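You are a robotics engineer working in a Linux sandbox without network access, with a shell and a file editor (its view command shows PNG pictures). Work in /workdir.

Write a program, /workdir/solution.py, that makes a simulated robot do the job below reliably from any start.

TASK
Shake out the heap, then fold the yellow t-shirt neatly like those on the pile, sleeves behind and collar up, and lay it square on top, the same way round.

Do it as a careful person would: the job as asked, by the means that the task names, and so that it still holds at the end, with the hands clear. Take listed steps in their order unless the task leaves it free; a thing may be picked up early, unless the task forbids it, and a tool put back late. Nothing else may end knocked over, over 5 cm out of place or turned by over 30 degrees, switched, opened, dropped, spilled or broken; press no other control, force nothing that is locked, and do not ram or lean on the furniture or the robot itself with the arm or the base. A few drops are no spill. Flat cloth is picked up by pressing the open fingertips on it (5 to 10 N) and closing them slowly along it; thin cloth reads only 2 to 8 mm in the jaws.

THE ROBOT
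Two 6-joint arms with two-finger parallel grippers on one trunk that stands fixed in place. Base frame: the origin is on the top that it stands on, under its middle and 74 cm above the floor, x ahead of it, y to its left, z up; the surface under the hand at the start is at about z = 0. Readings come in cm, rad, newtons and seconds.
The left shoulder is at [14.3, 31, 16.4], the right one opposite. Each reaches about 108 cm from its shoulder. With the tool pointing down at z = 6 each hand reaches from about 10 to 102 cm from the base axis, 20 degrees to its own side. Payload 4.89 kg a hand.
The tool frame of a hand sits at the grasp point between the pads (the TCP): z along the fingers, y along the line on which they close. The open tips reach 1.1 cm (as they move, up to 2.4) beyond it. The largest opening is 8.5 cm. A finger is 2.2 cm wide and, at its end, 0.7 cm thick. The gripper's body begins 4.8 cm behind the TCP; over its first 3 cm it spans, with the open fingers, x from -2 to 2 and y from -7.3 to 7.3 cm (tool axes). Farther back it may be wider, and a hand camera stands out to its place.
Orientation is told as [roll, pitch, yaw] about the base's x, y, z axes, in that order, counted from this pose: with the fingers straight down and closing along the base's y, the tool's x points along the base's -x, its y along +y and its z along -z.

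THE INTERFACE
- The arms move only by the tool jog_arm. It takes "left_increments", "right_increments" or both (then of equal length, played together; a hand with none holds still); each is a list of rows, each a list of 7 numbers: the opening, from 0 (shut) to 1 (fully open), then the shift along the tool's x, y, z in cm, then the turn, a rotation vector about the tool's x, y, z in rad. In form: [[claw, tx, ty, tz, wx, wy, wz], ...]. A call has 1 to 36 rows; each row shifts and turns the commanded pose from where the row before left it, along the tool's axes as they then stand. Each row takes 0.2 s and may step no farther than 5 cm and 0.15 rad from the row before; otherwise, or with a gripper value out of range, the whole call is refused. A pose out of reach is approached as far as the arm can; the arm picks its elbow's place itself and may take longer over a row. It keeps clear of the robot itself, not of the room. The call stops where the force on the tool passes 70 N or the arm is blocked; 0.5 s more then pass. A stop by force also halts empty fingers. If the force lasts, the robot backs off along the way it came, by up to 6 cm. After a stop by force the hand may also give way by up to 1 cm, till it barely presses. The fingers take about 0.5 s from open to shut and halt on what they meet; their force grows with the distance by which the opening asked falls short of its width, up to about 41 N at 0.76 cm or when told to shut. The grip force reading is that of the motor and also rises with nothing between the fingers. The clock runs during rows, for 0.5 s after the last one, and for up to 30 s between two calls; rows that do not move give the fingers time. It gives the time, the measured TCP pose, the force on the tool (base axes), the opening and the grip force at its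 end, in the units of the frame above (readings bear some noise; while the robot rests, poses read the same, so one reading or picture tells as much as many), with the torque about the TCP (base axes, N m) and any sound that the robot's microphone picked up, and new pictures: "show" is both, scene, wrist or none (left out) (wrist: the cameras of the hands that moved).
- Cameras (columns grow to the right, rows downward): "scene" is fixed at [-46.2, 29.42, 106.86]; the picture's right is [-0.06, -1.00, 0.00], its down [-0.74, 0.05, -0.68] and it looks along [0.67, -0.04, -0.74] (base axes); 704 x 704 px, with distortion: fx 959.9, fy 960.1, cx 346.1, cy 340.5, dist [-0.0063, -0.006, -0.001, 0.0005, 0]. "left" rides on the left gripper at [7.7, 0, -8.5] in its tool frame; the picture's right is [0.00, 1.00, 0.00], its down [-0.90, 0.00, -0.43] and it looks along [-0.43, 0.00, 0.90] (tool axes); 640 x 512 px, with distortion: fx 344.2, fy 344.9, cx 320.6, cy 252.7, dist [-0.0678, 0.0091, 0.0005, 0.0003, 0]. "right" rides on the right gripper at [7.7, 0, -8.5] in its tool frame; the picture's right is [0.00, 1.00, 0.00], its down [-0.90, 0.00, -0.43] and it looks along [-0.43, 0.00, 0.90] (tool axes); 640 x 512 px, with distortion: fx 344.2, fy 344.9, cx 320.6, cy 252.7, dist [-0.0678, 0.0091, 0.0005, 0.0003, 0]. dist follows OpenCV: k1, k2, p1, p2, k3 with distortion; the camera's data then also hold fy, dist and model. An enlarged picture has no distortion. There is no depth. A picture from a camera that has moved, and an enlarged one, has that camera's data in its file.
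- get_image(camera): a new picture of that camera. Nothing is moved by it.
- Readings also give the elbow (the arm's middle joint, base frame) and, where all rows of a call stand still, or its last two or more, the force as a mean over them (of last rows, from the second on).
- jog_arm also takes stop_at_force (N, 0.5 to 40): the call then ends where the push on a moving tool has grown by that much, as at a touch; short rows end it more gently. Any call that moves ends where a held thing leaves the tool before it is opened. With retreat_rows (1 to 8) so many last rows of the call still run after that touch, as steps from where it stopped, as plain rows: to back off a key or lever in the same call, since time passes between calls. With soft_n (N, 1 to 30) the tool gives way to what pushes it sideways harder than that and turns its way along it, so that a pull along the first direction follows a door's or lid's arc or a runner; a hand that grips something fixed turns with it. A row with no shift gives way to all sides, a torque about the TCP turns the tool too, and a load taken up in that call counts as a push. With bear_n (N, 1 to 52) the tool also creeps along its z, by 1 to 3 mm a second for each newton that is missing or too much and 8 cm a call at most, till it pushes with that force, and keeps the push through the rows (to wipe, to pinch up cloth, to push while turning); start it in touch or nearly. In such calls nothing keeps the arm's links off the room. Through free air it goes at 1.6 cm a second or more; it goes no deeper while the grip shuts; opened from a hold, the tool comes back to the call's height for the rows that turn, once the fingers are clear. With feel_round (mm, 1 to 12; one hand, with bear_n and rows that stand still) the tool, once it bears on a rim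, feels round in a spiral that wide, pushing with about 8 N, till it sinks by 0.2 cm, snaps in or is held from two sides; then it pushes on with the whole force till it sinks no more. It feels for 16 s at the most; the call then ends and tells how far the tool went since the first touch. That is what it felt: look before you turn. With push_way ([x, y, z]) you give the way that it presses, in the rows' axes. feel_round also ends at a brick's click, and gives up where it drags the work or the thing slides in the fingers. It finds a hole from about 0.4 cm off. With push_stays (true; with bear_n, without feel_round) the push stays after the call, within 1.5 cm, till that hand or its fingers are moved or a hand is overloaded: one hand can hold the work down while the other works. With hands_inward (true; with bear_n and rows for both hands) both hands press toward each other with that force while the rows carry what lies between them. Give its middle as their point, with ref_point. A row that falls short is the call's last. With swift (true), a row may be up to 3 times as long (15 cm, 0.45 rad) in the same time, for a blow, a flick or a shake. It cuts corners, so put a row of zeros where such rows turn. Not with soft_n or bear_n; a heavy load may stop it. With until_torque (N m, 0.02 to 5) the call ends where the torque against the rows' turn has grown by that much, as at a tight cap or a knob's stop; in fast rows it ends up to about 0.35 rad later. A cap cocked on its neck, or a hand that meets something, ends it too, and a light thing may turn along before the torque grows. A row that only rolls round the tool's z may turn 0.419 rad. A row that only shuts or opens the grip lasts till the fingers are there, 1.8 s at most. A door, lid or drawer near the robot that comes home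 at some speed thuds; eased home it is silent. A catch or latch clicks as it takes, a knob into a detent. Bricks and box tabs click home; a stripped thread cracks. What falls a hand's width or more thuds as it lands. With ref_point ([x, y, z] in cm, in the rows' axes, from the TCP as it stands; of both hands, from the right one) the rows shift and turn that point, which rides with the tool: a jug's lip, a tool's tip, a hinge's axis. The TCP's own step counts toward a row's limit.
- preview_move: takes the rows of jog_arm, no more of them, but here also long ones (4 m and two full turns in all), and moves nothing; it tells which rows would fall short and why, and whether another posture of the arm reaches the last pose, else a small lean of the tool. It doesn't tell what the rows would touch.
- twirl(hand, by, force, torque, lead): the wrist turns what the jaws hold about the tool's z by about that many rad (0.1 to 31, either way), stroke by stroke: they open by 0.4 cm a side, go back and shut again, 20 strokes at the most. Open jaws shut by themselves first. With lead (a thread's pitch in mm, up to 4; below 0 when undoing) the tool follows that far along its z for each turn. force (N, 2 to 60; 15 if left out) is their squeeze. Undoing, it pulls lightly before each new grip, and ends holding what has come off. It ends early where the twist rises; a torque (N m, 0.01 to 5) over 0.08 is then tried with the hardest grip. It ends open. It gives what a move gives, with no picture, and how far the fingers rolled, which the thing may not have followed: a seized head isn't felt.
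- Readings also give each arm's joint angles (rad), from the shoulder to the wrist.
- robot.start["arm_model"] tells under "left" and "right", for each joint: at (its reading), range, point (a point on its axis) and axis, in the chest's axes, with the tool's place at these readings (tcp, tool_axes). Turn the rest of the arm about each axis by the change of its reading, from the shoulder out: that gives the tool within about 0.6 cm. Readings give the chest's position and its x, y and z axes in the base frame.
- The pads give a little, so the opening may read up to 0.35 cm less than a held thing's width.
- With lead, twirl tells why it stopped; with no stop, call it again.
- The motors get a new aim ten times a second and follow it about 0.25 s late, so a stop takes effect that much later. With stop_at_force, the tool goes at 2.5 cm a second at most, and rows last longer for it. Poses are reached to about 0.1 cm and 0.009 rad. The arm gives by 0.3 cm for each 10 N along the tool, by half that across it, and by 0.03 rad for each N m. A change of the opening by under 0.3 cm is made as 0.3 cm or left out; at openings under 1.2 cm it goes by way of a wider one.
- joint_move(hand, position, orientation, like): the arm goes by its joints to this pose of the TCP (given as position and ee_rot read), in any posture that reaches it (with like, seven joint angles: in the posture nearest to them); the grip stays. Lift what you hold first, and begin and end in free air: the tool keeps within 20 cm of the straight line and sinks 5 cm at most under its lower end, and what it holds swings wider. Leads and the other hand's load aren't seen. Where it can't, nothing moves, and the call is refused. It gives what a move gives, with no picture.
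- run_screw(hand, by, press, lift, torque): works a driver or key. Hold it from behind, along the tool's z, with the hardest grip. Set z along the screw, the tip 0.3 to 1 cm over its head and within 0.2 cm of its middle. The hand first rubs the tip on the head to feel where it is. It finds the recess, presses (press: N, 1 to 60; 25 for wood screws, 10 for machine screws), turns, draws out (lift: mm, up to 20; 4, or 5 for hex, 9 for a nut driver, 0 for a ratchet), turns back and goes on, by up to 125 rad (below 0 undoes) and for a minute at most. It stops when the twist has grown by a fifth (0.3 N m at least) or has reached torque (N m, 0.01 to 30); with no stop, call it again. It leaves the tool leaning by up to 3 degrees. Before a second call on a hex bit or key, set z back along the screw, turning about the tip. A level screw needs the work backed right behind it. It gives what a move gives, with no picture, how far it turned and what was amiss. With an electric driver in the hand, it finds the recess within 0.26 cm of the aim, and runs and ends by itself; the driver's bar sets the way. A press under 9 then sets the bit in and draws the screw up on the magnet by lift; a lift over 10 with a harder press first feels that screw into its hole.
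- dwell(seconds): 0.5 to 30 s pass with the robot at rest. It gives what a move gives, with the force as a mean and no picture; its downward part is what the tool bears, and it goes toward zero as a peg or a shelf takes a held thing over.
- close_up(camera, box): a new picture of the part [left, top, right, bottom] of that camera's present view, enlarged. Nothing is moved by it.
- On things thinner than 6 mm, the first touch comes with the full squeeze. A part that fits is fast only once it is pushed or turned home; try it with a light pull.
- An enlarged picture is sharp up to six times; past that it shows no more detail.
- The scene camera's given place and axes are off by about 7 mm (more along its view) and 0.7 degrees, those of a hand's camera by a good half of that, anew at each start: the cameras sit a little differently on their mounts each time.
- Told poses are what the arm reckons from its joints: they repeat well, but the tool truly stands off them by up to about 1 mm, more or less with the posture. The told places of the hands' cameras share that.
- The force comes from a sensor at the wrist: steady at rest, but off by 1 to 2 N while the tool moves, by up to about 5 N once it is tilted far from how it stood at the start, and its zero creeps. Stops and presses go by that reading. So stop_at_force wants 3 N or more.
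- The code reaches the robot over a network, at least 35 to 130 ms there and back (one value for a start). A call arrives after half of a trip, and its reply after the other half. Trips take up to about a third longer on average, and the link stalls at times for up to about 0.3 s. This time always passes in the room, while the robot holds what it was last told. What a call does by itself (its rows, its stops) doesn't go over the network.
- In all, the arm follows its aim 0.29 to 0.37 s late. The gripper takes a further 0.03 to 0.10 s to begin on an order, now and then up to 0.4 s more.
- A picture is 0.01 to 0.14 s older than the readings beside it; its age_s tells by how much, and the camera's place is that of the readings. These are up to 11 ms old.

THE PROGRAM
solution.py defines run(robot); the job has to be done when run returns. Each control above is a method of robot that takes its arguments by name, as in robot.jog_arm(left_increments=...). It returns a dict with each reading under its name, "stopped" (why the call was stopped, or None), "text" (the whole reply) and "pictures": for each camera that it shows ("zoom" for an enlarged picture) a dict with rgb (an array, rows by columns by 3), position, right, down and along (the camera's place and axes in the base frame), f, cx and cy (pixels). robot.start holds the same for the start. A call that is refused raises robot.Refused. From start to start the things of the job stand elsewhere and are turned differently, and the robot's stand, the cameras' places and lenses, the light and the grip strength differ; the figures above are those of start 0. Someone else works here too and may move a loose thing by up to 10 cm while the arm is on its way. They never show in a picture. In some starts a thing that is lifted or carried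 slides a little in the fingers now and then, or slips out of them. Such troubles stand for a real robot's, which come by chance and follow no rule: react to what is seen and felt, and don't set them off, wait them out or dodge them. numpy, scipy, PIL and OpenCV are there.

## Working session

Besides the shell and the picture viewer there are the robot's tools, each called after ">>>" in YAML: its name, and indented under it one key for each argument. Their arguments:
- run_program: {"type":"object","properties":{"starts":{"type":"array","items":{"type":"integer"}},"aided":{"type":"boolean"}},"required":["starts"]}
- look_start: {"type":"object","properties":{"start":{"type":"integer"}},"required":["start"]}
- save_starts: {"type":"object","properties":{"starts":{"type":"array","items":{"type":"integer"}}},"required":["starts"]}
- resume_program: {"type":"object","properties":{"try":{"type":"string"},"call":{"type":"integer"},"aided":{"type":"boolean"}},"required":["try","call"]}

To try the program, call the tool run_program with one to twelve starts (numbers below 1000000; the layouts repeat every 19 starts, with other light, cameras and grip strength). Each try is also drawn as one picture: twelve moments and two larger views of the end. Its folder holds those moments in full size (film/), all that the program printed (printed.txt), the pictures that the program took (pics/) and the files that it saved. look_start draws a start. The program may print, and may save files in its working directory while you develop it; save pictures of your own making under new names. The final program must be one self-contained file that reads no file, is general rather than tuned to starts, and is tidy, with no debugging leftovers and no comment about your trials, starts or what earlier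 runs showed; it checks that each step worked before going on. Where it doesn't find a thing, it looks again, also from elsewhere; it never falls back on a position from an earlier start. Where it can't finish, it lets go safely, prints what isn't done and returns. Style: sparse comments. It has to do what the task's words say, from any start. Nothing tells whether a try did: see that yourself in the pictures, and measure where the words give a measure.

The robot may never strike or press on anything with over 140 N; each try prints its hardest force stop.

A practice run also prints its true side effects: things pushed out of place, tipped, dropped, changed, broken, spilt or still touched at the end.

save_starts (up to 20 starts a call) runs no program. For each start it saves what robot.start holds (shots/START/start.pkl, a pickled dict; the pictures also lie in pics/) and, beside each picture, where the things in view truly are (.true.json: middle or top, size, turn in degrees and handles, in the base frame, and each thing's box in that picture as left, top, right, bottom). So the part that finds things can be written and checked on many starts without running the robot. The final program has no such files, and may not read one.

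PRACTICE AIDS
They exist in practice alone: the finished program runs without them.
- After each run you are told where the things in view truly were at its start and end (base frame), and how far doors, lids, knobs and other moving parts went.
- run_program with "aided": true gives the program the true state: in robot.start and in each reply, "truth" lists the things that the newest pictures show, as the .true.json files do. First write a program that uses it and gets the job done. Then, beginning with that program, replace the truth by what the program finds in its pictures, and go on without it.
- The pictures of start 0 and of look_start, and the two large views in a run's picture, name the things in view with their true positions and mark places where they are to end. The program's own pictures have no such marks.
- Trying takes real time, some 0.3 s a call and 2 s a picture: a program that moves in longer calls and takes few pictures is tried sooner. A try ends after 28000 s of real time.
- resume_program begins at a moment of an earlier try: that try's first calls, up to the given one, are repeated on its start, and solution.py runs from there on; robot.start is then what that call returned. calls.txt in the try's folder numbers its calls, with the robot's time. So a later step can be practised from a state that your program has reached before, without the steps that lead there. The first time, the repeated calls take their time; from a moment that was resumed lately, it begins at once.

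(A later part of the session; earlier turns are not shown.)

View /workdir/view/a.png

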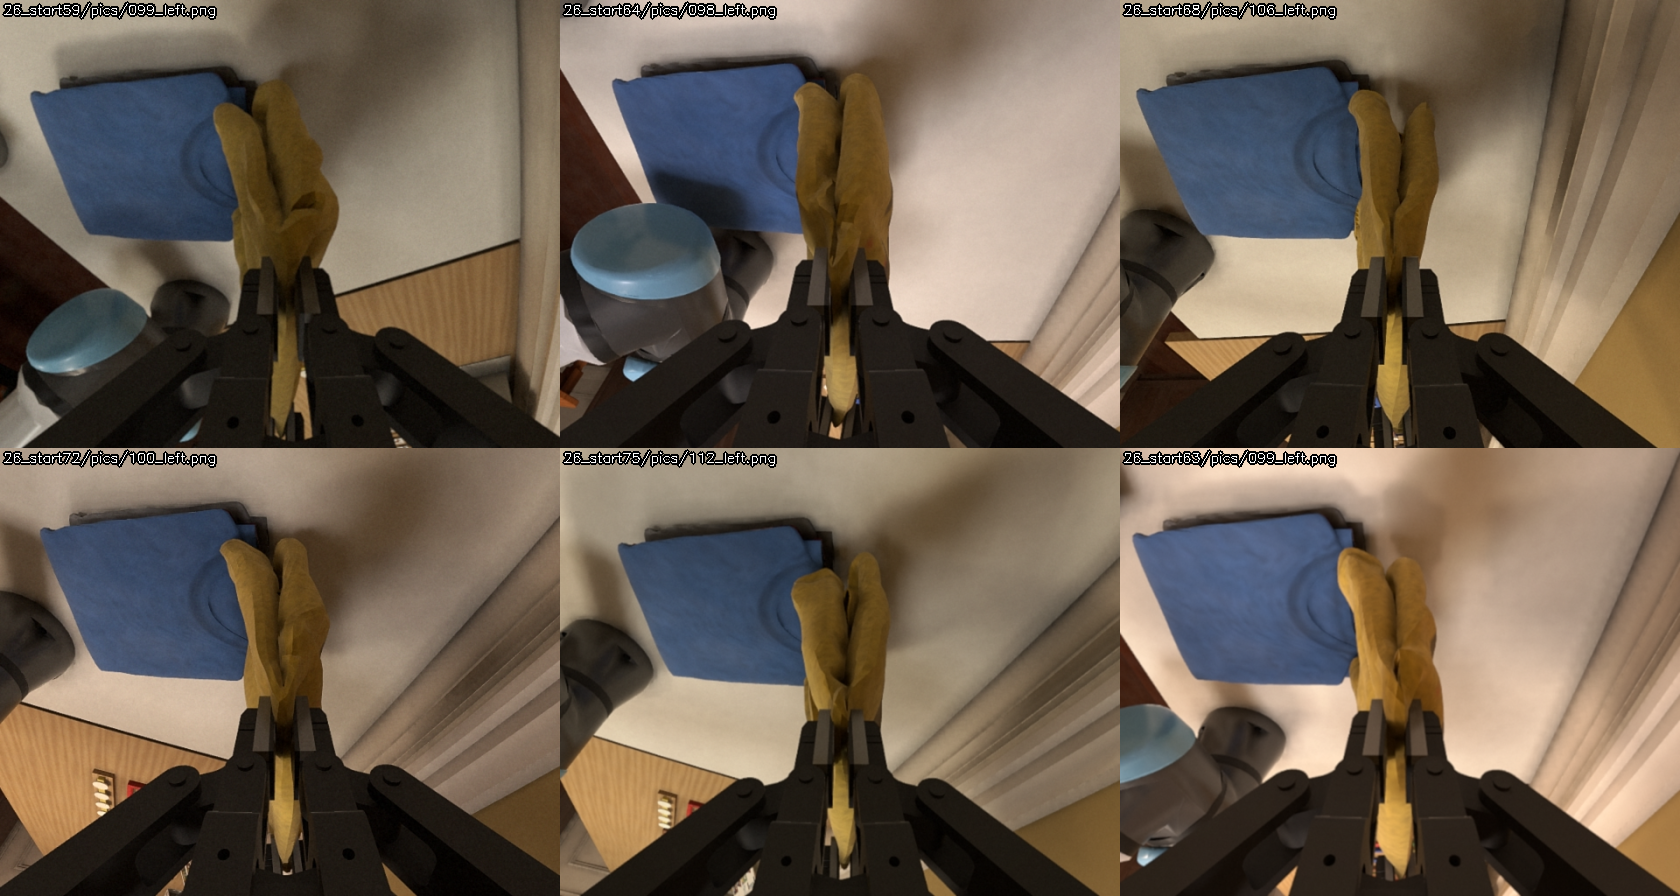

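```bash
cd /workdir && wc -l src/*.py && cat src/a_motion.py
```

```text
   388 src/a_motion.py
   324 src/a_motion_old.py
   332 src/b_see.py
    75 src/b_see_old.py
   113 src/base.py
   604 src/c_job.py
    57 src/dbg.py
    50 src/dbg_old.py
    14 src/e1.py
    69 src/e10.py
    74 src/e11.py
    75 src/e12.py
    63 src/e13.py
    73 src/e14.py
   116 src/e15.py
    24 src/e2.py
    39 src/e3.py
    68 src/e4.py
    20 src/e5.py
    23 src/e6.py
    52 src/e7.py
    20 src/e8.py
    35 src/e9.py
    29 src/ex.py
    47 src/ex2.py
    17 src/x0.py
    36 src/x1.py
    13 src/x2.py
    44 src/x3.py
  2894 total
"""Shakes out a heaped t-shirt, folds it and lays it on the pile. Lengths in cm, base frame."""
from itertools import chain, permutations, product

import cv2
import numpy as np
from scipy import ndimage
from scipy.optimize import least_squares
from scipy.spatial.transform import Rotation
from scipy.stats import theilslopes

HANDS = ("left", "right")
OTHER = {"left": "right", "right": "left"}
UP = np.array([0.0, 0.0, 1.0])
DOWN = np.diag([-1.0, 1.0, -1.0])
FULL_OPENING = 8.5


class Trouble(Exception):
    pass


def vec(*values):
    return np.array(values, float)


def at(xy, z):
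    return vec(xy[0], xy[1], z)


def unit(v):
    return v / np.maximum(np.linalg.norm(v, axis=-1, keepdims=True), 1e-9)


def perp(v):
    return vec(-v[1], v[0])


def heading(v):
    return float(np.degrees(np.arctan2(v[1], v[0])))


def direction(degrees):
    return vec(np.cos(np.radians(degrees)), np.sin(np.radians(degrees)))


def wrap(degrees, period=360.0):
    return (degrees + period / 2) % period - period / 2


def spin(axis, angle):
    return cv2.Rodrigues(np.asarray(axis, float) * angle)[0]


def rotvec(R):
    return Rotation.from_matrix(R).as_rotvec()


def tool(yaw=0.0, lean=0.0, roll=0.0):
    """Tool axes: fingers down, leaning by `lean` degrees towards the heading `yaw`, closing across it."""
    return Rotation.from_euler("xyz", [roll, -lean, yaw], degrees=True).as_matrix() @ DOWN


def tipped(R, way, degrees):
    """The same tool with its fingers swung towards the level direction `way`."""
    return spin(np.cross(-UP, at(unit(way), 0)), np.radians(degrees)) @ R


def blend(a, b, t):
    return a[0] + (b[0] - a[0]) * t, turned(a[1], b[1], t), b[2]


def tips(p, R, claw=0.0):
    """The pose that puts the shut fingertips at p."""
    return p - 2.4 * R[:, 2], R, claw


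def turned(R, Q, t):
    return spin(rotvec(Q @ R.T), t) @ R


def tip_reach(opening):
    """How far the fingertips stand beyond the TCP."""
    return np.sqrt(5.7 ** 2 - (opening / 2 - 0.6) ** 2) - 3.3


# ---------------------------------------------------------------- arm model

class Arm:
    """Kinematics and a capsule outline of one arm, for many joint settings at once."""
    JOINTS = [0, 1, 3, 4, 5, 6]
    # base, shoulder, upper arm, elbow, forearm, three wrist links, palm, camera, sensor box, knuckles, fingertips
    RADII = vec(7.2, 6.2, 5.4, 6.0, 4.2, 4.2, 4.2, 4.2, 2.2, 2.2, 2.0, 1.3, 1.0)
    # The room that the robot keeps between the hand's parts and the arm's base, and between them and the forearm.
    GUARD, FOREARM_GUARD = vec(1.0, 1.0, 3.0, 1.3, 2.0, 0.0, 3.2), vec(0.0, 4.0, 0.0, 0.0, 0.0)

    def __init__(self, model, chest):
        self.zero = np.array(model["at"])[self.JOINTS]
        self.limits = np.array(model["range"])[self.JOINTS]
        self.points = np.array(model["point"])[self.JOINTS] + chest
        self.axes = np.array([unit(a) for a in np.array(model["axis"])[self.JOINTS]])
        self.skew = np.array([np.cross(np.eye(3), a) for a in self.axes])
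        self.tcp = np.array(model["tcp"]) + chest
        self.tool = Rotation.from_matrix(np.array(model["tool_axes"]).T).as_matrix()

    def forward(self, q):
        angle = (q - self.zero)[..., None, None]
        turns = np.eye(3) + np.sin(angle) * self.skew + (1 - np.cos(angle)) * (self.skew @ self.skew)
        R, t, points, axes = np.eye(3), np.zeros((len(q), 3)), np.zeros((len(q), 6, 3)), np.zeros((len(q), 6, 3))
        for i in range(6):
            points[:, i], axes[:, i] = R @ self.points[i] + t, R @ self.axes[i]
            R = R @ turns[:, i]
            t = points[:, i] - R @ self.points[i]
        return R @ self.tcp + t, R @ self.tool, points, axes

    def inverse(self, p, R, q):
        for _ in range(10):
            x, Q, points, axes = self.forward(q)
            miss = np.hstack([p - x, 10 * np.cross(Q, R, axis=1).sum(2)])
            if np.abs(miss).max() < 0.1:
                break
            J = np.dstack([np.cross(axes, x[:, None] - points), 20 * axes])
            step = (J @ np.linalg.solve(J.transpose(0, 2, 1) @ J + np.eye(6), miss[..., None]))[..., 0]
            q = np.clip(q + step / np.maximum(1, np.abs(step).max(1, keepdims=True) / 0.4), *self.limits.T)
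        return q, np.linalg.norm(miss, axis=1)

    def links(self, q, claw):
        x, R, P, _ = self.forward(q)
        X, Y, Z = R.transpose(2, 0, 1)
        P, claw = P.transpose(1, 0, 2), np.reshape(claw, (-1, 1))
        inward = unit(P[1] - P[0])
        elbow, palm, heel = P[2] + 13.1 * inward, (3.6 + 1.6 * claw) * Y, (1.5 + 4.0 * claw) * Y
        return np.array([(P[0] - 16 * UP, P[0] + UP), (P[0], P[1] + 1.5 * inward), (P[1], elbow),
                         (elbow + 1.5 * inward, P[2]), (P[2], P[3]), (P[3] - 1.8 * inward, P[4]),
                         (P[4] - 1.8 * unit(P[5] - P[4]), P[5]), (P[5] - 1.8 * Z, x - 14 * Z),
                         (x - 7 * Z - palm, x - 7 * Z + palm),
                         (x - 12 * Z + 3 * X, x - 10.5 * Z + 9.5 * X),
                         (x - 9.5 * Z - 4.5 * X, x - 13 * Z - 4.5 * X),
                         (x - 3.3 * Z - heel, x - 3.3 * Z + heel), (x - 4.3 * claw * Y, x + 4.3 * claw * Y)]).transpose(2, 0, 1, 3)


MAST = np.array([[(0, 0, 0), (0, 0, 3)], [(-6, 0, 11), (6, 0, 11)], [(-2, 0, 10), (-16, 0, 70)]], float)
MAST_RADII = vec(5.5, 3.0, 2.5)


def gap(A, ra, B, rb):
    """Least distance between two sets of capsules, for each leading index."""
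    def dot(u, v):
        return np.einsum("...k,...k", u, v)
    a, b = (A[..., 1, :] - A[..., 0, :])[..., :, None, :], (B[..., 1, :] - B[..., 0, :])[..., None, :, :]
    r = A[..., :, None, 0, :] - B[..., None, :, 0, :]
    aa, bb, ab, ar, br = dot(a, a) + 1e-6, dot(b, b) + 1e-6, dot(a, b), dot(a, r), dot(b, r)
    s = np.clip((ab * br - ar * bb) / (aa * bb - ab * ab), 0, 1)
    t = np.clip((ab * s + br) / bb, 0, 1)
    s = np.clip((ab * t - ar) / aa, 0, 1)
    return (np.linalg.norm(r + s[..., None] * a - t[..., None] * b, axis=-1) - ra[:, None] - rb).min((-1, -2))


# ---------------------------------------------------------------- moving

READY = {"left": (vec(40, 26, 32), tool(-20, -5), None), "right": (vec(40, -18, 32), tool(20, -5), None)}


class Hands:
    def __init__(self, robot):
        self.robot = robot
        self.now = robot.start
        if "arm_model" not in self.now:  #dbg
            self.now = dict(self.now, arm_model=pickle.load(open("/workdir/shots/14/start.pkl", "rb"))["arm_model"])  #dbg
        chest = vec(*self.now["chest position"])
        self.arms = {h: Arm(self.now["arm_model"][h], chest) for h in HANDS}
        self.claw = {h: float(np.clip(self.width(h) / FULL_OPENING, 0, 1)) for h in HANDS}
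        self.walls, self.pile = vec(99, 99), None
        self.snags = {h: [] for h in HANDS}

    def holds(self, hand):
        return self.claw[hand] == 0 and self.width(hand) > 0.11

    def width(self, hand):
        return self.now[hand + "_width"]

    def force(self, hand):
        return vec(*self.now[hand + "_force"])

    def position(self, hand):
        return vec(*self.now[hand + "_position"])

    def axes(self, hand):
        return Rotation.from_euler("xyz", self.now[hand + "_ee_rot"]).as_matrix() @ DOWN

    def pose(self, hand):
        return self.position(hand), self.axes(hand), self.claw[hand]

    def backed(self, hand, distance):
        """The way point that lies so far back along the fingers."""
        return (self.position(hand) - distance * self.axes(hand)[:, 2],)

    def joints(self, hand):
        return vec(*self.now[hand + "_joint angles"])[Arm.JOINTS]

    def room(self, links):
        """Clearance of one arm from the walls, the table, the pile, the mast and itself."""
        r = Arm.RADII
        pile = np.full(len(links), 99.0)
        if self.pile:
            points = links[:, 1:, :1] + np.linspace(0, 1, 5)[:, None] * (links[:, 1:, 1:] - links[:, 1:, :1])
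            pile = (self.pile.outside(points) - r[1:, None]).min((1, 2))
        x, y = self.walls + (-1.5, 1.2)
        rails = np.array([[(*end, z), (x, y, z)] for end in ((x, -90), (-50, y)) for z in (13, 17)])
        walls = np.minimum((self.walls + (-1, 1.5) - links[:, 2:, :, :2] - r[2:, None, None]).min((1, 2, 3)),
                           gap(links[:, 2:], r[2:], rails, np.full(4, 3.0)))
        return np.min([pile, walls, 4 * walls - 1.5, gap(links[:, 2:], r[2:], MAST, MAST_RADII),
                       (links[:, 3:11, :, 2] - r[3:11, None]).min((1, 2)) + 1.5,
                       gap(links[:, 6:], r[6:] + Arm.GUARD, links[:, :3], r[:3]),
                       gap(links[:, 8:], r[8:] + Arm.FOREARM_GUARD, links[:, 4:5], r[4:5])], 0)

    def follow(self, hand, paths, lead=0):
        """The arm's links along equally long paths, and each path's own clearance (far below zero when out of reach)."""
        arm = self.arms[hand]
        P, R, claw = (np.array([[pose[k] for pose in path] for path in paths]) for k in range(3))
        q = np.tile(self.joints(hand), (len(paths), 1))
        p0, R0, _ = self.pose(hand)
        turn = Rotation.from_matrix(R[:, 0] @ R0.T).as_rotvec()
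        for k in np.arange(1, lead) / lead:
            q, _ = arm.inverse(p0 + k * (P[:, 0] - p0), Rotation.from_rotvec(k * turn).as_matrix() @ R0, q)
        settings, misses = [], []
        for i in range(P.shape[1]):
            q, miss = arm.inverse(P[:, i], R[:, i], q)
            settings.append(q)
            misses.append(miss)
        q, miss = np.stack(settings, 1).reshape(-1, 6), np.stack(misses, 1).ravel()
        links = arm.links(q, claw.ravel())
        slack = np.c_[q - arm.limits[:, 0], arm.limits[:, 1] - q, q[:, 2] - 0.15, 2.66 - q[:, 2], np.abs(np.sin(q[:, 4])) - 0.15].min(1)
        for snag in self.snags[hand]:
            slack = np.minimum(slack, np.abs(q - snag).max(1) / 2 - 0.15)
        room = np.where(miss > 0.5, -20 - miss, np.minimum(self.room(links), 2 + 20 * slack))
        return links.reshape(*claw.shape, *links.shape[1:]), room.reshape(claw.shape).min(1)

    @staticmethod
    def apart(one, other):
        return gap(one, Arm.RADII, other, Arm.RADII).min(-1) - 3

    def clearance(self, paths):
        followed = {h: self.follow(h, [paths.get(h) or [self.pose(h)]]) for h in HANDS}
        return min(*(followed[h][1][0] for h in paths), self.apart(followed["left"][0], followed["right"][0])[0])

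    def choose(self, options, enough=2.0):
        """Of each hand's (cost, way) options, those that are cheap and leave room; also how much room."""
        def penalty(room):
            return 2 * np.maximum(0, enough - room) + 6 * np.maximum(0, 0.6 - room)

        ranked = []
        for h, choices in options.items():
            cost = np.array([choice[0] for choice in choices])
            links, room = self.follow(h, [choice[1] for choice in choices], lead=5)
            if len(options) == 1:
                room = np.minimum(room, self.apart(links, self.follow(OTHER[h], [[self.pose(OTHER[h])]])[0]))
            cost = cost + penalty(room)
            order = np.argsort(cost)[:60]
            ranked.append((order, cost[order], links[order], room[order]))
        picks = np.indices([len(entry[0]) for entry in ranked]).reshape(len(ranked), -1)
        cost = sum(entry[1][pick] for entry, pick in zip(ranked, picks))
        room = np.min([entry[3][pick] for entry, pick in zip(ranked, picks)], 0)
        unchecked = np.full(len(room), len(ranked) > 1)
        while unchecked[np.argmin(cost)]:
            order = np.argsort(cost)
            batch = order[unchecked[order]][:30]
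            apart = self.apart(*(entry[2][pick[batch]] for entry, pick in zip(ranked, picks)))
            cost[batch] += penalty(apart)
            room[batch], unchecked[batch] = np.minimum(room[batch], apart), False
        best = np.argmin(cost)
        print("    choose: room %.1f cost %.1f" % (room[best], cost[best]))  #dbg
        return {h: options[h][entry[0][pick[best]]][1] for h, entry, pick in zip(options, ranked, picks)}, room[best]

    def trace(self, ways, step=4.8, turn=0.145, start=None):
        """Rows of poses through way points (position, axes, claw); what is left out stays as it was."""
        last = {h: self.pose(h) for h in ways} | (start or {})
        paths = {h: [] for h in ways}
        for i in range(max(map(len, ways.values()))):
            goal, rows = {}, 1
            for h, way in ways.items():
                given = (*way[i], None, None) if i < len(way) else (None,) * 3
                goal[h] = tuple(last[h][k] if given[k] is None else given[k] for k in range(3))
                rows = max(rows, np.linalg.norm(goal[h][0] - last[h][0]) / (step[i] if np.ndim(step) else step),
                           np.linalg.norm(rotvec(goal[h][1] @ last[h][1].T)) / turn)
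            rows = int(np.ceil(rows))
            for h in ways:
                paths[h] += [blend(last[h], goal[h], k / rows) for k in range(1, rows + 1)]
            last = goal
        return paths

    def play(self, paths, **options):
        """Runs the rows; tells whether the hands got to their end. A hand that is pushed hard or loses its cloth is trouble."""
        rows = max(map(len, paths.values()))
        holders = [h for h in HANDS if self.holds(h) and all(pose[2] == 0 for pose in paths.get(h, []))]
        most = 3 if options.get("swift") else 1
        for part in np.array_split(np.arange(rows), int(np.ceil(rows / 35))):
            increments = {}
            for h, path in paths.items():
                p, R, _ = self.pose(h)
                increments[h + "_increments"] = table = []
                for i in part:
                    target, axes, self.claw[h] = path[min(i, len(path) - 1)]
                    shift, turn = R.T @ (target - p), rotvec(R.T @ axes)
                    shift *= min(1, 4.99 * most / max(np.linalg.norm(shift), 1e-9))
                    turn *= min(1, 0.1495 * most / max(np.linalg.norm(turn), 1e-9))
                    table.append([float(v) for v in (self.claw[h], *shift, *turn)])
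                    p, R = p + R @ shift, R @ spin(turn, 1)
            self.now = self.robot.jog_arm(**increments, **options)
            stopped = self.now["stopped"]
            if stopped: print("stopped:", stopped[:150])  #dbg
            if stopped and "force" in stopped and "stop_at_force" not in options:
                raise Trouble("a hand ran into something")
            if not all(self.holds(h) for h in holders):
                raise Trouble("the shirt slipped out of a hand")
            if stopped:
                return False
        off = max(np.linalg.norm(self.position(h) - path[-1][0]) for h, path in paths.items())
        if off > 1.5 and "bear_n" not in options: print("fell short", round(off, 1), self.now.get("text", "")[:300])  #dbg
        return off < 1.5 or "bear_n" in options

    def go(self, ways, step=4.8):
        """Steadily through way points; where an arm is held up twice, back along them."""
        paths = self.trace(ways, step)
        room = self.clearance(paths)
        if room < 1.0: print("  tight", round(room, 1), why(self, paths))  #dbg
        if room < min(-1.5, self.clearance({h: [self.pose(h)] for h in ways}) - 1):
            raise Trouble("no clear way for the arms")
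        before, done = {h: self.pose(h) for h in ways}, 0
        for _ in range(2):
            if self.play({h: path[done:] for h, path in paths.items()}):
                return
            off = sum(np.linalg.norm([pose[0] - self.position(h) for pose in path], axis=1) for h, path in paths.items())
            if off[-1] < 3:
                return
            done = int(np.argmin(off))
        self.note_snags({h: path[-1] for h, path in paths.items()})
        self.play({h: [(*pose[:2], self.claw[h]) for pose in path[:done][::-1] + [before[h]]] for h, path in paths.items()})
        raise Trouble("an arm was held up")

    def note_snags(self, goals):
        """Remembers the postures in which arms were held up, so that later ways keep off them."""
        for h, goal in goals.items():
            if np.linalg.norm(self.position(h) - goal[0]) > 1.5:
                self.snags[h].append(self.joints(h))

    def route(self, goals):
        """Legs to one pose for each hand: straight, one hand after the other, or by a detour."""
        routes = [[goals]]
        if len(goals) > 1:
            routes += [[{h: goals[h]} for h in order] for order in (HANDS, HANDS[::-1])]
        routes += [[{h: READY[h] for h in via}, {h: goals.get(h, self.pose(h)) for h in {*goals, *via}}] for via in (HANDS[:1], HANDS[1:], HANDS)]
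        routes += [[{h: READY[h]} for h in order] + [{h: goals.get(h, self.pose(h)) for h in HANDS}] for order in (HANDS, HANDS[::-1])]
        enough, best = min(2.0, self.clearance({h: [self.pose(h)] for h in goals}) - 0.3), None
        for legs in routes:
            paths = self.trace({h: [leg.get(h, (None,)) for leg in legs] for h in HANDS if any(h in leg for leg in legs)}, 8, 0.3)
            room = self.clearance(paths)
            if not best or room > best[0] + 0.3:
                best = room, legs
                worst = paths  #dbg
            if room >= min(enough, self.clearance({h: path[-1:] for h, path in paths.items()}) - 0.3):
                break
        if best[0] < 1: print("  tight travel", round(best[0], 1), why(self, worst))  #dbg
        if best[0] < min(-1.5, enough - 1):
            raise Trouble("no clear way for the arms")
        return best[1]

    def travel(self, goals):
        """Quickly through free air; where an arm is held up, back a little and by another way."""
        for _ in range(3):
            for leg in self.route(goals):
                before = {h: self.pose(h) for h in leg}
                ways = {h: [goal] for h, goal in leg.items()}
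                if not (self.play(self.trace(ways, 9, 0.3), swift=True) or self.play(self.trace(ways))):
                    break
            else:
                return
            self.note_snags(leg)
            self.play(self.trace({h: [blend(self.pose(h), pose, 0.3)] for h, pose in before.items()}))
            self.play(self.trace({h: [blend(self.pose(h), READY[h], 0.5)] for h in before}))
        raise Trouble("an arm was held up")

    def picture(self, camera, box=None):
        if box is None:
            reply = self.robot.get_image(camera=camera)
        else:
            reply = self.robot.close_up(camera=camera, box=[int(v) for v in box])
        self.truth = reply.get("truth")  #dbg
        return reply["pictures"][camera if box is None else "zoom"]
```

```bash
cd /workdir && cat src/b_see.py
```

```text
# ---------------------------------------------------------------- seeing

def project(picture, points):
    d = np.asarray(points, float) - picture["position"]
    depth = np.maximum(d @ picture["along"], 1e-3)
    x, y = np.clip(d @ picture["right"] / depth, -2, 2), np.clip(d @ picture["down"] / depth, -2, 2)
    if picture.get("dist") is not None:
        k1, k2, p1, p2, k3 = picture["dist"]
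        r = x * x + y * y
        gain = 1 + r * (k1 + r * (k2 + r * k3))
        x, y = x * gain + 2 * p1 * x * y + p2 * (r + 2 * x * x), y * gain + p1 * (r + 2 * y * y) + 2 * p2 * x * y
    return np.stack([picture["cx"] + picture["f"] * x, picture["cy"] + picture.get("fy", picture["f"]) * y], -1)


def tidy(mask, operation, radius):
    disk = cv2.getStructuringElement(cv2.MORPH_ELLIPSE, (2 * int(radius) + 1,) * 2)
    return cv2.morphologyEx(mask.astype(np.uint8), operation, disk) > 0


def largest(mask):
    count, labels, stats, _ = cv2.connectedComponentsWithStats(mask.astype(np.uint8))
    return labels == 1 + np.argmax(stats[1:, cv2.CC_STAT_AREA]) if count > 1 else mask


def along(points, step):
    """Evenly spaced points on a line through the given ones."""
    points = np.asarray(points, float)
    run = np.r_[0, np.cumsum(np.linalg.norm(np.diff(points, axis=0), axis=1))]
    marks = np.linspace(0, run[-1], max(2, int(run[-1] / step) + 1))
    return np.stack([np.interp(marks, run, column) for column in points.T], -1)


class Frame:
    """Level coordinates (a, b): a along `axis` from `origin`, b to its left."""

    def __init__(self, origin, axis):
        self.origin, self.axis, self.side = np.asarray(origin, float), unit(axis), perp(unit(axis))

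    def place(self, ab):
        return self.origin + np.asarray(ab, float) @ np.array([self.axis, self.side])

    def local(self, xy):
        return (np.asarray(xy) - self.origin) @ np.array([self.axis, self.side]).T

    def moved(self, a=0.0, b=0.0, degrees=0.0):
        return Frame(self.place((a, b)), direction(heading(self.axis) + degrees))


class Plan:
    """A picture redrawn as a map of the level plane at height z; x runs up the map and y to its left."""
    SCALE = 6
    CORNER = vec(72, 85)
    SIZE = (80, 145)

    def __init__(self, picture, z, walls):
        self.picture, self.z, self.eye = picture, z, np.asarray(picture["position"])
        rows, columns = np.indices((self.SIZE[0] * self.SCALE, self.SIZE[1] * self.SCALE))
        self.xy = self.place(np.stack([columns, rows], -1))
        coarse = self.place(np.stack(np.meshgrid(*(np.arange(n) * self.SCALE + (self.SCALE - 1) / 2 for n in self.SIZE[::-1])), -1))
        uv = project(picture, np.dstack([coarse, np.full(self.SIZE, z)])).astype(np.float32)
        uv = cv2.resize(uv, None, fx=self.SCALE, fy=self.SCALE, interpolation=cv2.INTER_LINEAR)
        height, width = picture["rgb"].shape[:2]
        rgb = cv2.remap(np.ascontiguousarray(picture["rgb"]), uv[..., 0], uv[..., 1], cv2.INTER_LINEAR).astype(np.float32)
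        self.seen = (uv[..., 0] > 1) & (uv[..., 0] < width - 2) & (uv[..., 1] > 1) & (uv[..., 1] < height - 2)
        self.table = self.seen & (self.xy[..., 0] > -4) & (self.xy < walls + 1).all(-1)
        smooth = cv2.GaussianBlur(rgb, (0, 0), 0.8) + 4
        some = smooth[::4, ::4][self.table[::4, ::4]]
        plain = some[(some.min(-1) > 0.55 * some.max(-1)) & (some[:, 1] > 70)]
        self.colour = smooth / (np.median(plain, 0) if len(plain) > 50 else np.ones(3) * smooth.max()).astype(np.float32)

    def place(self, pixels):
        return self.CORNER - np.asarray(pixels, float)[..., ::-1] / self.SCALE

    def pixel(self, xy):
        return ((self.CORNER - np.asarray(xy)) * self.SCALE)[..., ::-1]

    def sample(self, image, xy):
        where = np.moveaxis(self.pixel(xy)[..., ::-1], -1, 0)
        return ndimage.map_coordinates(np.asarray(image, np.float32), where, order=1, mode="nearest")

    def raised(self, xy, z):
        """Where things that the plan shows at xy are if their height is z."""
        return self.eye[:2] + (xy - self.eye[:2]) * (self.eye[2] - z) / (self.eye[2] - self.z)

    def lowered(self, xy, z):
        return self.eye[:2] + (xy - self.eye[:2]) * (self.eye[2] - self.z) / (self.eye[2] - z)

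    def yellow(self):
        red, green, blue = np.moveaxis(self.colour, -1, 0)
        return tidy(self.table & (blue < 0.55 * green) & (red < 1.6 * green) & (green > 0.14), cv2.MORPH_OPEN, 1)

    def cloth(self):
        """The yellow shirt with its print, or None."""
        yellow = self.yellow()
        yellow &= largest(tidy(yellow, cv2.MORPH_CLOSE, self.SCALE))
        if yellow.sum() < 60 * self.SCALE ** 2:
            return None
        dark = (self.colour[..., 1] < 0.5) & tidy(yellow, cv2.MORPH_CLOSE, 3 * self.SCALE)
        whole = largest(tidy(yellow | dark, cv2.MORPH_CLOSE, 1))
        blots = tidy(dark & ~yellow, cv2.MORPH_OPEN, 0.6 * self.SCALE)
        return Shape(self, largest(tidy(yellow | blots, cv2.MORPH_CLOSE, 1) & whole), blots)

    def coloured(self):
        """The largest garment-sized patch of one strong colour other than the shirt's, or None."""
        tint = np.log(self.colour)
        tint -= tint.mean(-1, keepdims=True)
        strong = self.table & (np.linalg.norm(tint, axis=-1) > 0.3) & (self.colour.max(-1) > 0.25) & ~tidy(self.yellow(), cv2.MORPH_DILATE, 3)
        _, labels, stats, _ = cv2.connectedComponentsWithStats(tidy(strong, cv2.MORPH_OPEN, 2 * self.SCALE).astype(np.uint8))
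        patch = largest((stats[:, 2:4].max(1) < 40 * self.SCALE)[labels])
        if patch.sum() < 60 * self.SCALE ** 2:
            return None
        hue = np.median(tint[patch], 0)
        share = tint @ (hue / (hue @ hue))
        alike = self.table & (share > 0.5) & (np.linalg.norm(tint - share[..., None] * hue, axis=-1) < 0.3) & (self.colour.max(-1) > 0.2)
        return Shape(self, largest(tidy(alike & tidy(patch, cv2.MORPH_DILATE, self.SCALE), cv2.MORPH_OPEN, 3)))

    def walls(self):
        """Where the table ends ahead and to the left: at a dark joint, or else where the view ends."""
        light = np.where(self.seen & ~tidy(self.yellow(), cv2.MORPH_DILATE, 15), np.log(self.colour.mean(-1)), np.nan)[::-1, ::-1]
        x, y = self.xy[::-1, 0, 0], self.xy[0, ::-1, 1]
        ends = []
        for places, strip in ((x, light[:, (y > -25) & (y < 40)]), (y, light[(x > 22) & (x < 56)].T)):
            usable = (places > 45) & (np.isfinite(strip).mean(1) > 0.2)
            places, profile = places[usable], np.nanmedian(strip[usable], 1)
            depth = ndimage.grey_closing(profile, 3 * self.SCALE) - profile
            first = np.argmax(depth > 0.1)
            ends.append(places[first + np.argmax(depth[first:first + 9])] if depth.max() > 0.1 else places[-1])
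        return vec(*ends)


class Shape:
    """A patch on a plan."""

    def __init__(self, plan, mask, blots=None):
        contour = max(cv2.findContours(mask.astype(np.uint8), cv2.RETR_EXTERNAL, cv2.CHAIN_APPROX_NONE)[0], key=len)
        self.plan, self.mask = plan, cv2.fillPoly(np.zeros(mask.shape, np.uint8), [contour], 1) > 0
        edge = ndimage.gaussian_filter1d(plan.place(contour[:, 0]), 1.2, axis=0, mode="wrap")
        edge = edge[::1 if cv2.contourArea(edge.astype(np.float32), True) > 0 else -1]
        self.outline = along(np.vstack([edge, edge[:1]]), 0.25)[:-1]
        self.points = plan.xy[::2, ::2][self.mask[::2, ::2]]
        self.area, self.middle = self.mask.sum() / plan.SCALE ** 2, self.points.mean(0)
        self.blots = None if blots is None else plan.xy[blots & self.mask]
        self.whole = plan.sample(tidy(plan.seen, cv2.MORPH_ERODE, 3), self.outline).min() > 0.5
        inner, outer = (cv2.distanceTransform(m.astype(np.uint8), cv2.DIST_L2, 5) for m in (self.mask, ~self.mask))
        self.depth = (inner - outer) / plan.SCALE

    def inside(self, xy):
        """How far places lie within the outline."""
        return self.plan.sample(self.depth, xy)

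    def nearest(self, xy):
        return self.outline[np.argmin(np.linalg.norm(self.outline - xy, axis=1))]

    def inward(self, xy, radius=4.0):
        return unit(self.points[np.linalg.norm(self.points - xy, axis=1) < radius].mean(0) - xy)

    def farthest(self, way):
        return self.outline[np.argmax(self.outline @ way)]

    def sharpness(self, span=6):
        """How far the outline turns outward at each of its points."""
        before, after = unit(self.outline - np.roll(self.outline, span, 0)), unit(np.roll(self.outline, -span, 0) - self.outline)
        return np.arctan2(before[:, 0] * after[:, 1] - before[:, 1] * after[:, 0], (before * after).sum(1))

    def corners(self):
        sharpness = self.sharpness(10)
        return self.outline[(sharpness > 0.6) & (sharpness == ndimage.maximum_filter1d(sharpness, 25, mode="wrap"))]

    def corner(self, xy, radius):
        """Index of the sharpest point of the outline near a place."""
        off = np.linalg.norm(self.outline - xy, axis=1)
        return int(np.argmax(np.where(off < off.min() + radius, self.sharpness(), -9)))

    def fit(self, frame, model):
        """The frame, shifted and turned so that the model's points lie on the outline."""
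        change = least_squares(lambda m: self.inside(frame.moved(*(m - 10)).place(model)), np.full(3, 10.0), loss="cauchy",
                               f_scale=0.7, diff_step=0.01, x_scale=(1, 1, 3), max_nfev=15).x
        return frame.moved(*(change - 10))

    def misfit(self, frame, model):
        return np.abs(self.inside(frame.place(model))).mean()

    def match(self, model, first, second):
        """Misfit and frame of the best place, heading away from the robot, for a piece of outline between two corners."""
        span, frames = np.linalg.norm(second - first), []
        for i in range(0, len(self.outline), 2):
            ahead = np.roll(self.outline, -i, 0)[:int(6 * span)]
            j = np.argmax(np.linalg.norm(ahead - ahead[0], axis=1) > span)
            axis = direction(heading(ahead[j] - ahead[0]) - heading(second - first))
            frames.append(Frame(ahead[0], axis).moved(*-first))

        def misfit(frames):
            return np.sqrt((np.minimum(np.abs(self.inside(np.array([f.place(model) for f in frames]))), 2) ** 2).mean(1))

        frames = [f for f in frames if f.axis[0] > -0.2] or frames
        frames = [self.fit(frames[i], model) for i in np.argsort(misfit(frames))[:6]]
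        blunt = np.maximum(0, 0.7 - self.sharpness())
        scores = misfit(frames) + [0.5 * sum(blunt[self.corner(f.place(p), 1.5)] for p in (first, second)) for f in frames]
        return scores.min(), frames[np.argmin(scores)]


# ---------------------------------------------------------------- the shirt and the pile

# Half the outline of the flat shirt as (a, b): a down from the line of the neck points, b to the side.
NAPE, NECK, SHOULDER, CUFF, CUFF_END, ARMPIT, HEM = (np.array(p, float) for p in (
    (1.6, 0), (0, 5.5), (5.7, 15.4), (13.5, 26.2), (21.4, 20.2), (19, 17.2), (47, 17.2)))


def mirrored(ab, side):
    return np.asarray(ab) * (1, side)


def both_sides(ab):
    return np.vstack([ab, mirrored(ab, -1)])


COLLAR = both_sides(along([NAPE, (1.2, 3), NECK, NECK + 0.65 * (SHOULDER - NECK)], 0.7))
YOKE = both_sides(along([NAPE, (1.2, 3), NECK, SHOULDER], 0.7))
ARM = np.vstack([along([(0.9, 2.5), NECK, NECK + 0.3 * (SHOULDER - NECK)], 0.5),
                 along([NECK, SHOULDER, CUFF, CUFF + 0.7 * (CUFF_END - CUFF)], 1.0)])


def find_neck(shape):
    """The frame of the neck and the side of the sleeve that showed it (0 if the collar or the hem did); or None."""
    found = [(*shape.match(COLLAR, NECK, mirrored(NECK, -1)), 0),
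             (*shape.match(ARM, CUFF, NECK), 1),
             (*shape.match(mirrored(ARM, -1), mirrored(NECK, -1), mirrored(CUFF, -1)), -1)]
    print("    neck fits", [round(float(f[0]), 2) for f in found])  #dbg
    misfit, frame, side = min(found, key=lambda f: f[0])
    if misfit < 0.52:
        return frame, side
    hem = find_hem(shape)
    if not hem:
        return None
    frame = Frame((hem[1] + hem[-1]) / 2, -perp(hem[1] - hem[-1]))
    a, b = frame.local(shape.outline).T
    frame = shape.fit(frame.moved(a.min(), np.mean(flanks(shape, frame, [a.min() + 4]))), YOKE)
    print("    yoke", round(shape.misfit(frame, YOKE), 2))  #dbg
    return (frame, 0) if shape.misfit(frame, YOKE) < 0.7 else None


def find_shoulders(shape, frame, side):
    """Places on the shoulders, by side, found along the outline from the neck points, and their b; or None."""
    outline, sharpness = shape.outline, shape.sharpness()
    first = side or 1
    necks = {first: shape.corner(frame.place(mirrored(NECK, first)), 1.5)}
    ahead = (necks[first] + first * np.arange(70)) % len(outline)
    ahead = ahead[np.abs(np.linalg.norm(outline[ahead] - outline[ahead[0]], axis=1) - 2 * NECK[1]) < 2.2]
    if not len(ahead):
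        return None
    necks[-first] = ahead[np.argmax(sharpness[ahead])]
    ways = {s: outline[(neck - s * np.arange(90)) % len(outline)] for s, neck in necks.items()}
    # A shoulder close to the far edge may lie under its sleeve; then both are taken nearer to the neck.
    for reach in np.arange(9, 4, -0.5):
        ends = {s: way[np.argmax(np.linalg.norm(way - way[0], axis=1) > reach)] for s, way in ways.items()}
        if max(end[0] for end in ends.values()) < outline[:, 0].max() - 7.5:
            break
    return (ends, NECK[1] + 0.87 * reach) if 0.75 < np.linalg.norm(ends[1] - ends[-1]) / (2 * NECK[1] + 1.75 * reach) < 1.2 else None


def find_hem(shape):
    """The corners of a straight edge of the hem's length at the far side, by side; or None."""
    ends = {s: shape.farthest(vec(1, 0.8 * s)) for s in (1, -1)}
    straight = np.abs(shape.inside(np.linspace(ends[1], ends[-1], 9))).max() < 2.5
    return ends if straight and shape.area > 1000 and -9 < np.linalg.norm(ends[1] - ends[-1]) - 2 * HEM[1] < 4 else None


def flanks(shape, frame, stations):
    """The b of the right and the left edge at these values of a."""
    a, b = frame.local(shape.outline).T
    near = np.abs(a - np.reshape(stations, (-1, 1))) < 0.5
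    return np.where(near, b, 99).min(1), np.where(near, b, -99).max(1)


def lies_flat(shape, frame):
    """The frame of the whole shirt if its body lies spread out, or None. The sleeves may be turned under."""
    stations = np.arange(25, 43.0)
    frame = shape.fit(frame, COLLAR)
    for _ in range(2):
        frame = frame.moved(degrees=np.degrees(np.median(np.mean(flanks(shape, frame, stations), 0) / stations)))
    right, left = flanks(shape, frame, stations)
    a, b = frame.local(shape.outline).T
    hem = a[(a > 30) & (np.abs(b) < 13)]
    print("    flat? widths", (left - right)[::4].round(1), "middles", ((left + right) / 2)[::4].round(1), "collar %.2f" % np.abs(shape.inside(frame.place(COLLAR))).mean(), "hem", np.percentile(hem, [0, 100]).round(1) if len(hem) else None, "sleeves", b.min().round(1), b.max().round(1), frame.origin.round(1), round(heading(frame.axis), 1))  #dbg
    wide = (left - right > 2 * HEM[1] - stations / 9).all() and np.abs(left + right).max() < 2.4
    long = len(hem) and hem.min() > HEM[0] - 2.5 and np.ptp(hem) < 2.5
    return frame if wide and long and shape.misfit(frame, COLLAR) < 0.8 else None


def height_of(above, aside):
    """The height of a flat top that two shapes show, from the edge that is turned away from the second view."""
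    normals = -unit(np.roll(aside.outline, -4, 0) - np.roll(aside.outline, 4, 0)) @ np.array([[0, 1], [-1, 0]])
    edge = aside.outline[normals @ unit(above.plan.eye[:2] - aside.plan.eye[:2]) > 0.7]
    heights = np.arange(1, 16, 0.1)
    return heights[np.argmin([np.median(np.abs(above.inside(above.plan.lowered(aside.plan.raised(edge, z), z)))) for z in heights])]


class Pile:
    """The top shirt of the pile: its frame (from the middle towards the collar), length, width and height."""

    RIM = 0.5  # the rounded, shaded edge that the colour patch leaves out

    def __init__(self, shape):
        middle, _, angle = cv2.minAreaRect(shape.outline.astype(np.float32))
        frames = [Frame(middle, direction(angle + turn)) for turn in (0, 90, 180, 270)]
        frame = max(frames, key=lambda f: self.collar_likeness(shape, f))
        for _ in range(2):
            a, b = frame.local(shape.outline).T
            flank = (a > 0.8 * a.min()) & (a < 0.55 * a.max())
            sides = [theilslopes(b[flank & (s * b > 0)], a[flank & (s * b > 0)])[:2] for s in (1, -1)]
            slope, shift = np.mean(sides, 0)
            rear, front = np.median(a[(a < 0) & (np.abs(b) < 0.7 * b.max())]), np.percentile(a, 98.5)
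            frame = frame.moved((rear + front) / 2, shift, np.degrees(slope))
        self.frame, self.shape, self.top = frame, shape, shape.plan.z + 1.5 * self.RIM
        self.length, self.width = front - rear + 2 * self.RIM, sides[0][1] - sides[1][1] + 2 * self.RIM

    @staticmethod
    def collar_likeness(shape, frame):
        """How clearly a dark seam runs in an arc at this end."""
        light, front = np.log(shape.plan.colour.mean(-1)), np.percentile(frame.local(shape.outline)[:, 0], 90)
        arc = np.array([direction(degrees) for degrees in range(120, 241, 5)])
        centres = np.array(list(product(front + np.arange(-2, 2, 0.25), np.arange(-1.5, 1.6, 0.5))))[:, None]
        inner, seam, outer = (shape.plan.sample(light, frame.place(centres + radius * arc)) for radius in (5.4, 6.3, 7.2))
        return np.median(np.minimum(inner, outer) - seam, axis=1).max()

    def outside(self, points):
        """Distance of points in space from the pile."""
        beyond = np.abs(self.frame.local(points[..., :2])) - vec(self.length, self.width) / 2
        beyond = np.concatenate([beyond, points[..., 2:] - self.top], -1)
        return np.linalg.norm(np.maximum(beyond, 0), axis=-1) + np.minimum(beyond.max(-1), 0)
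```

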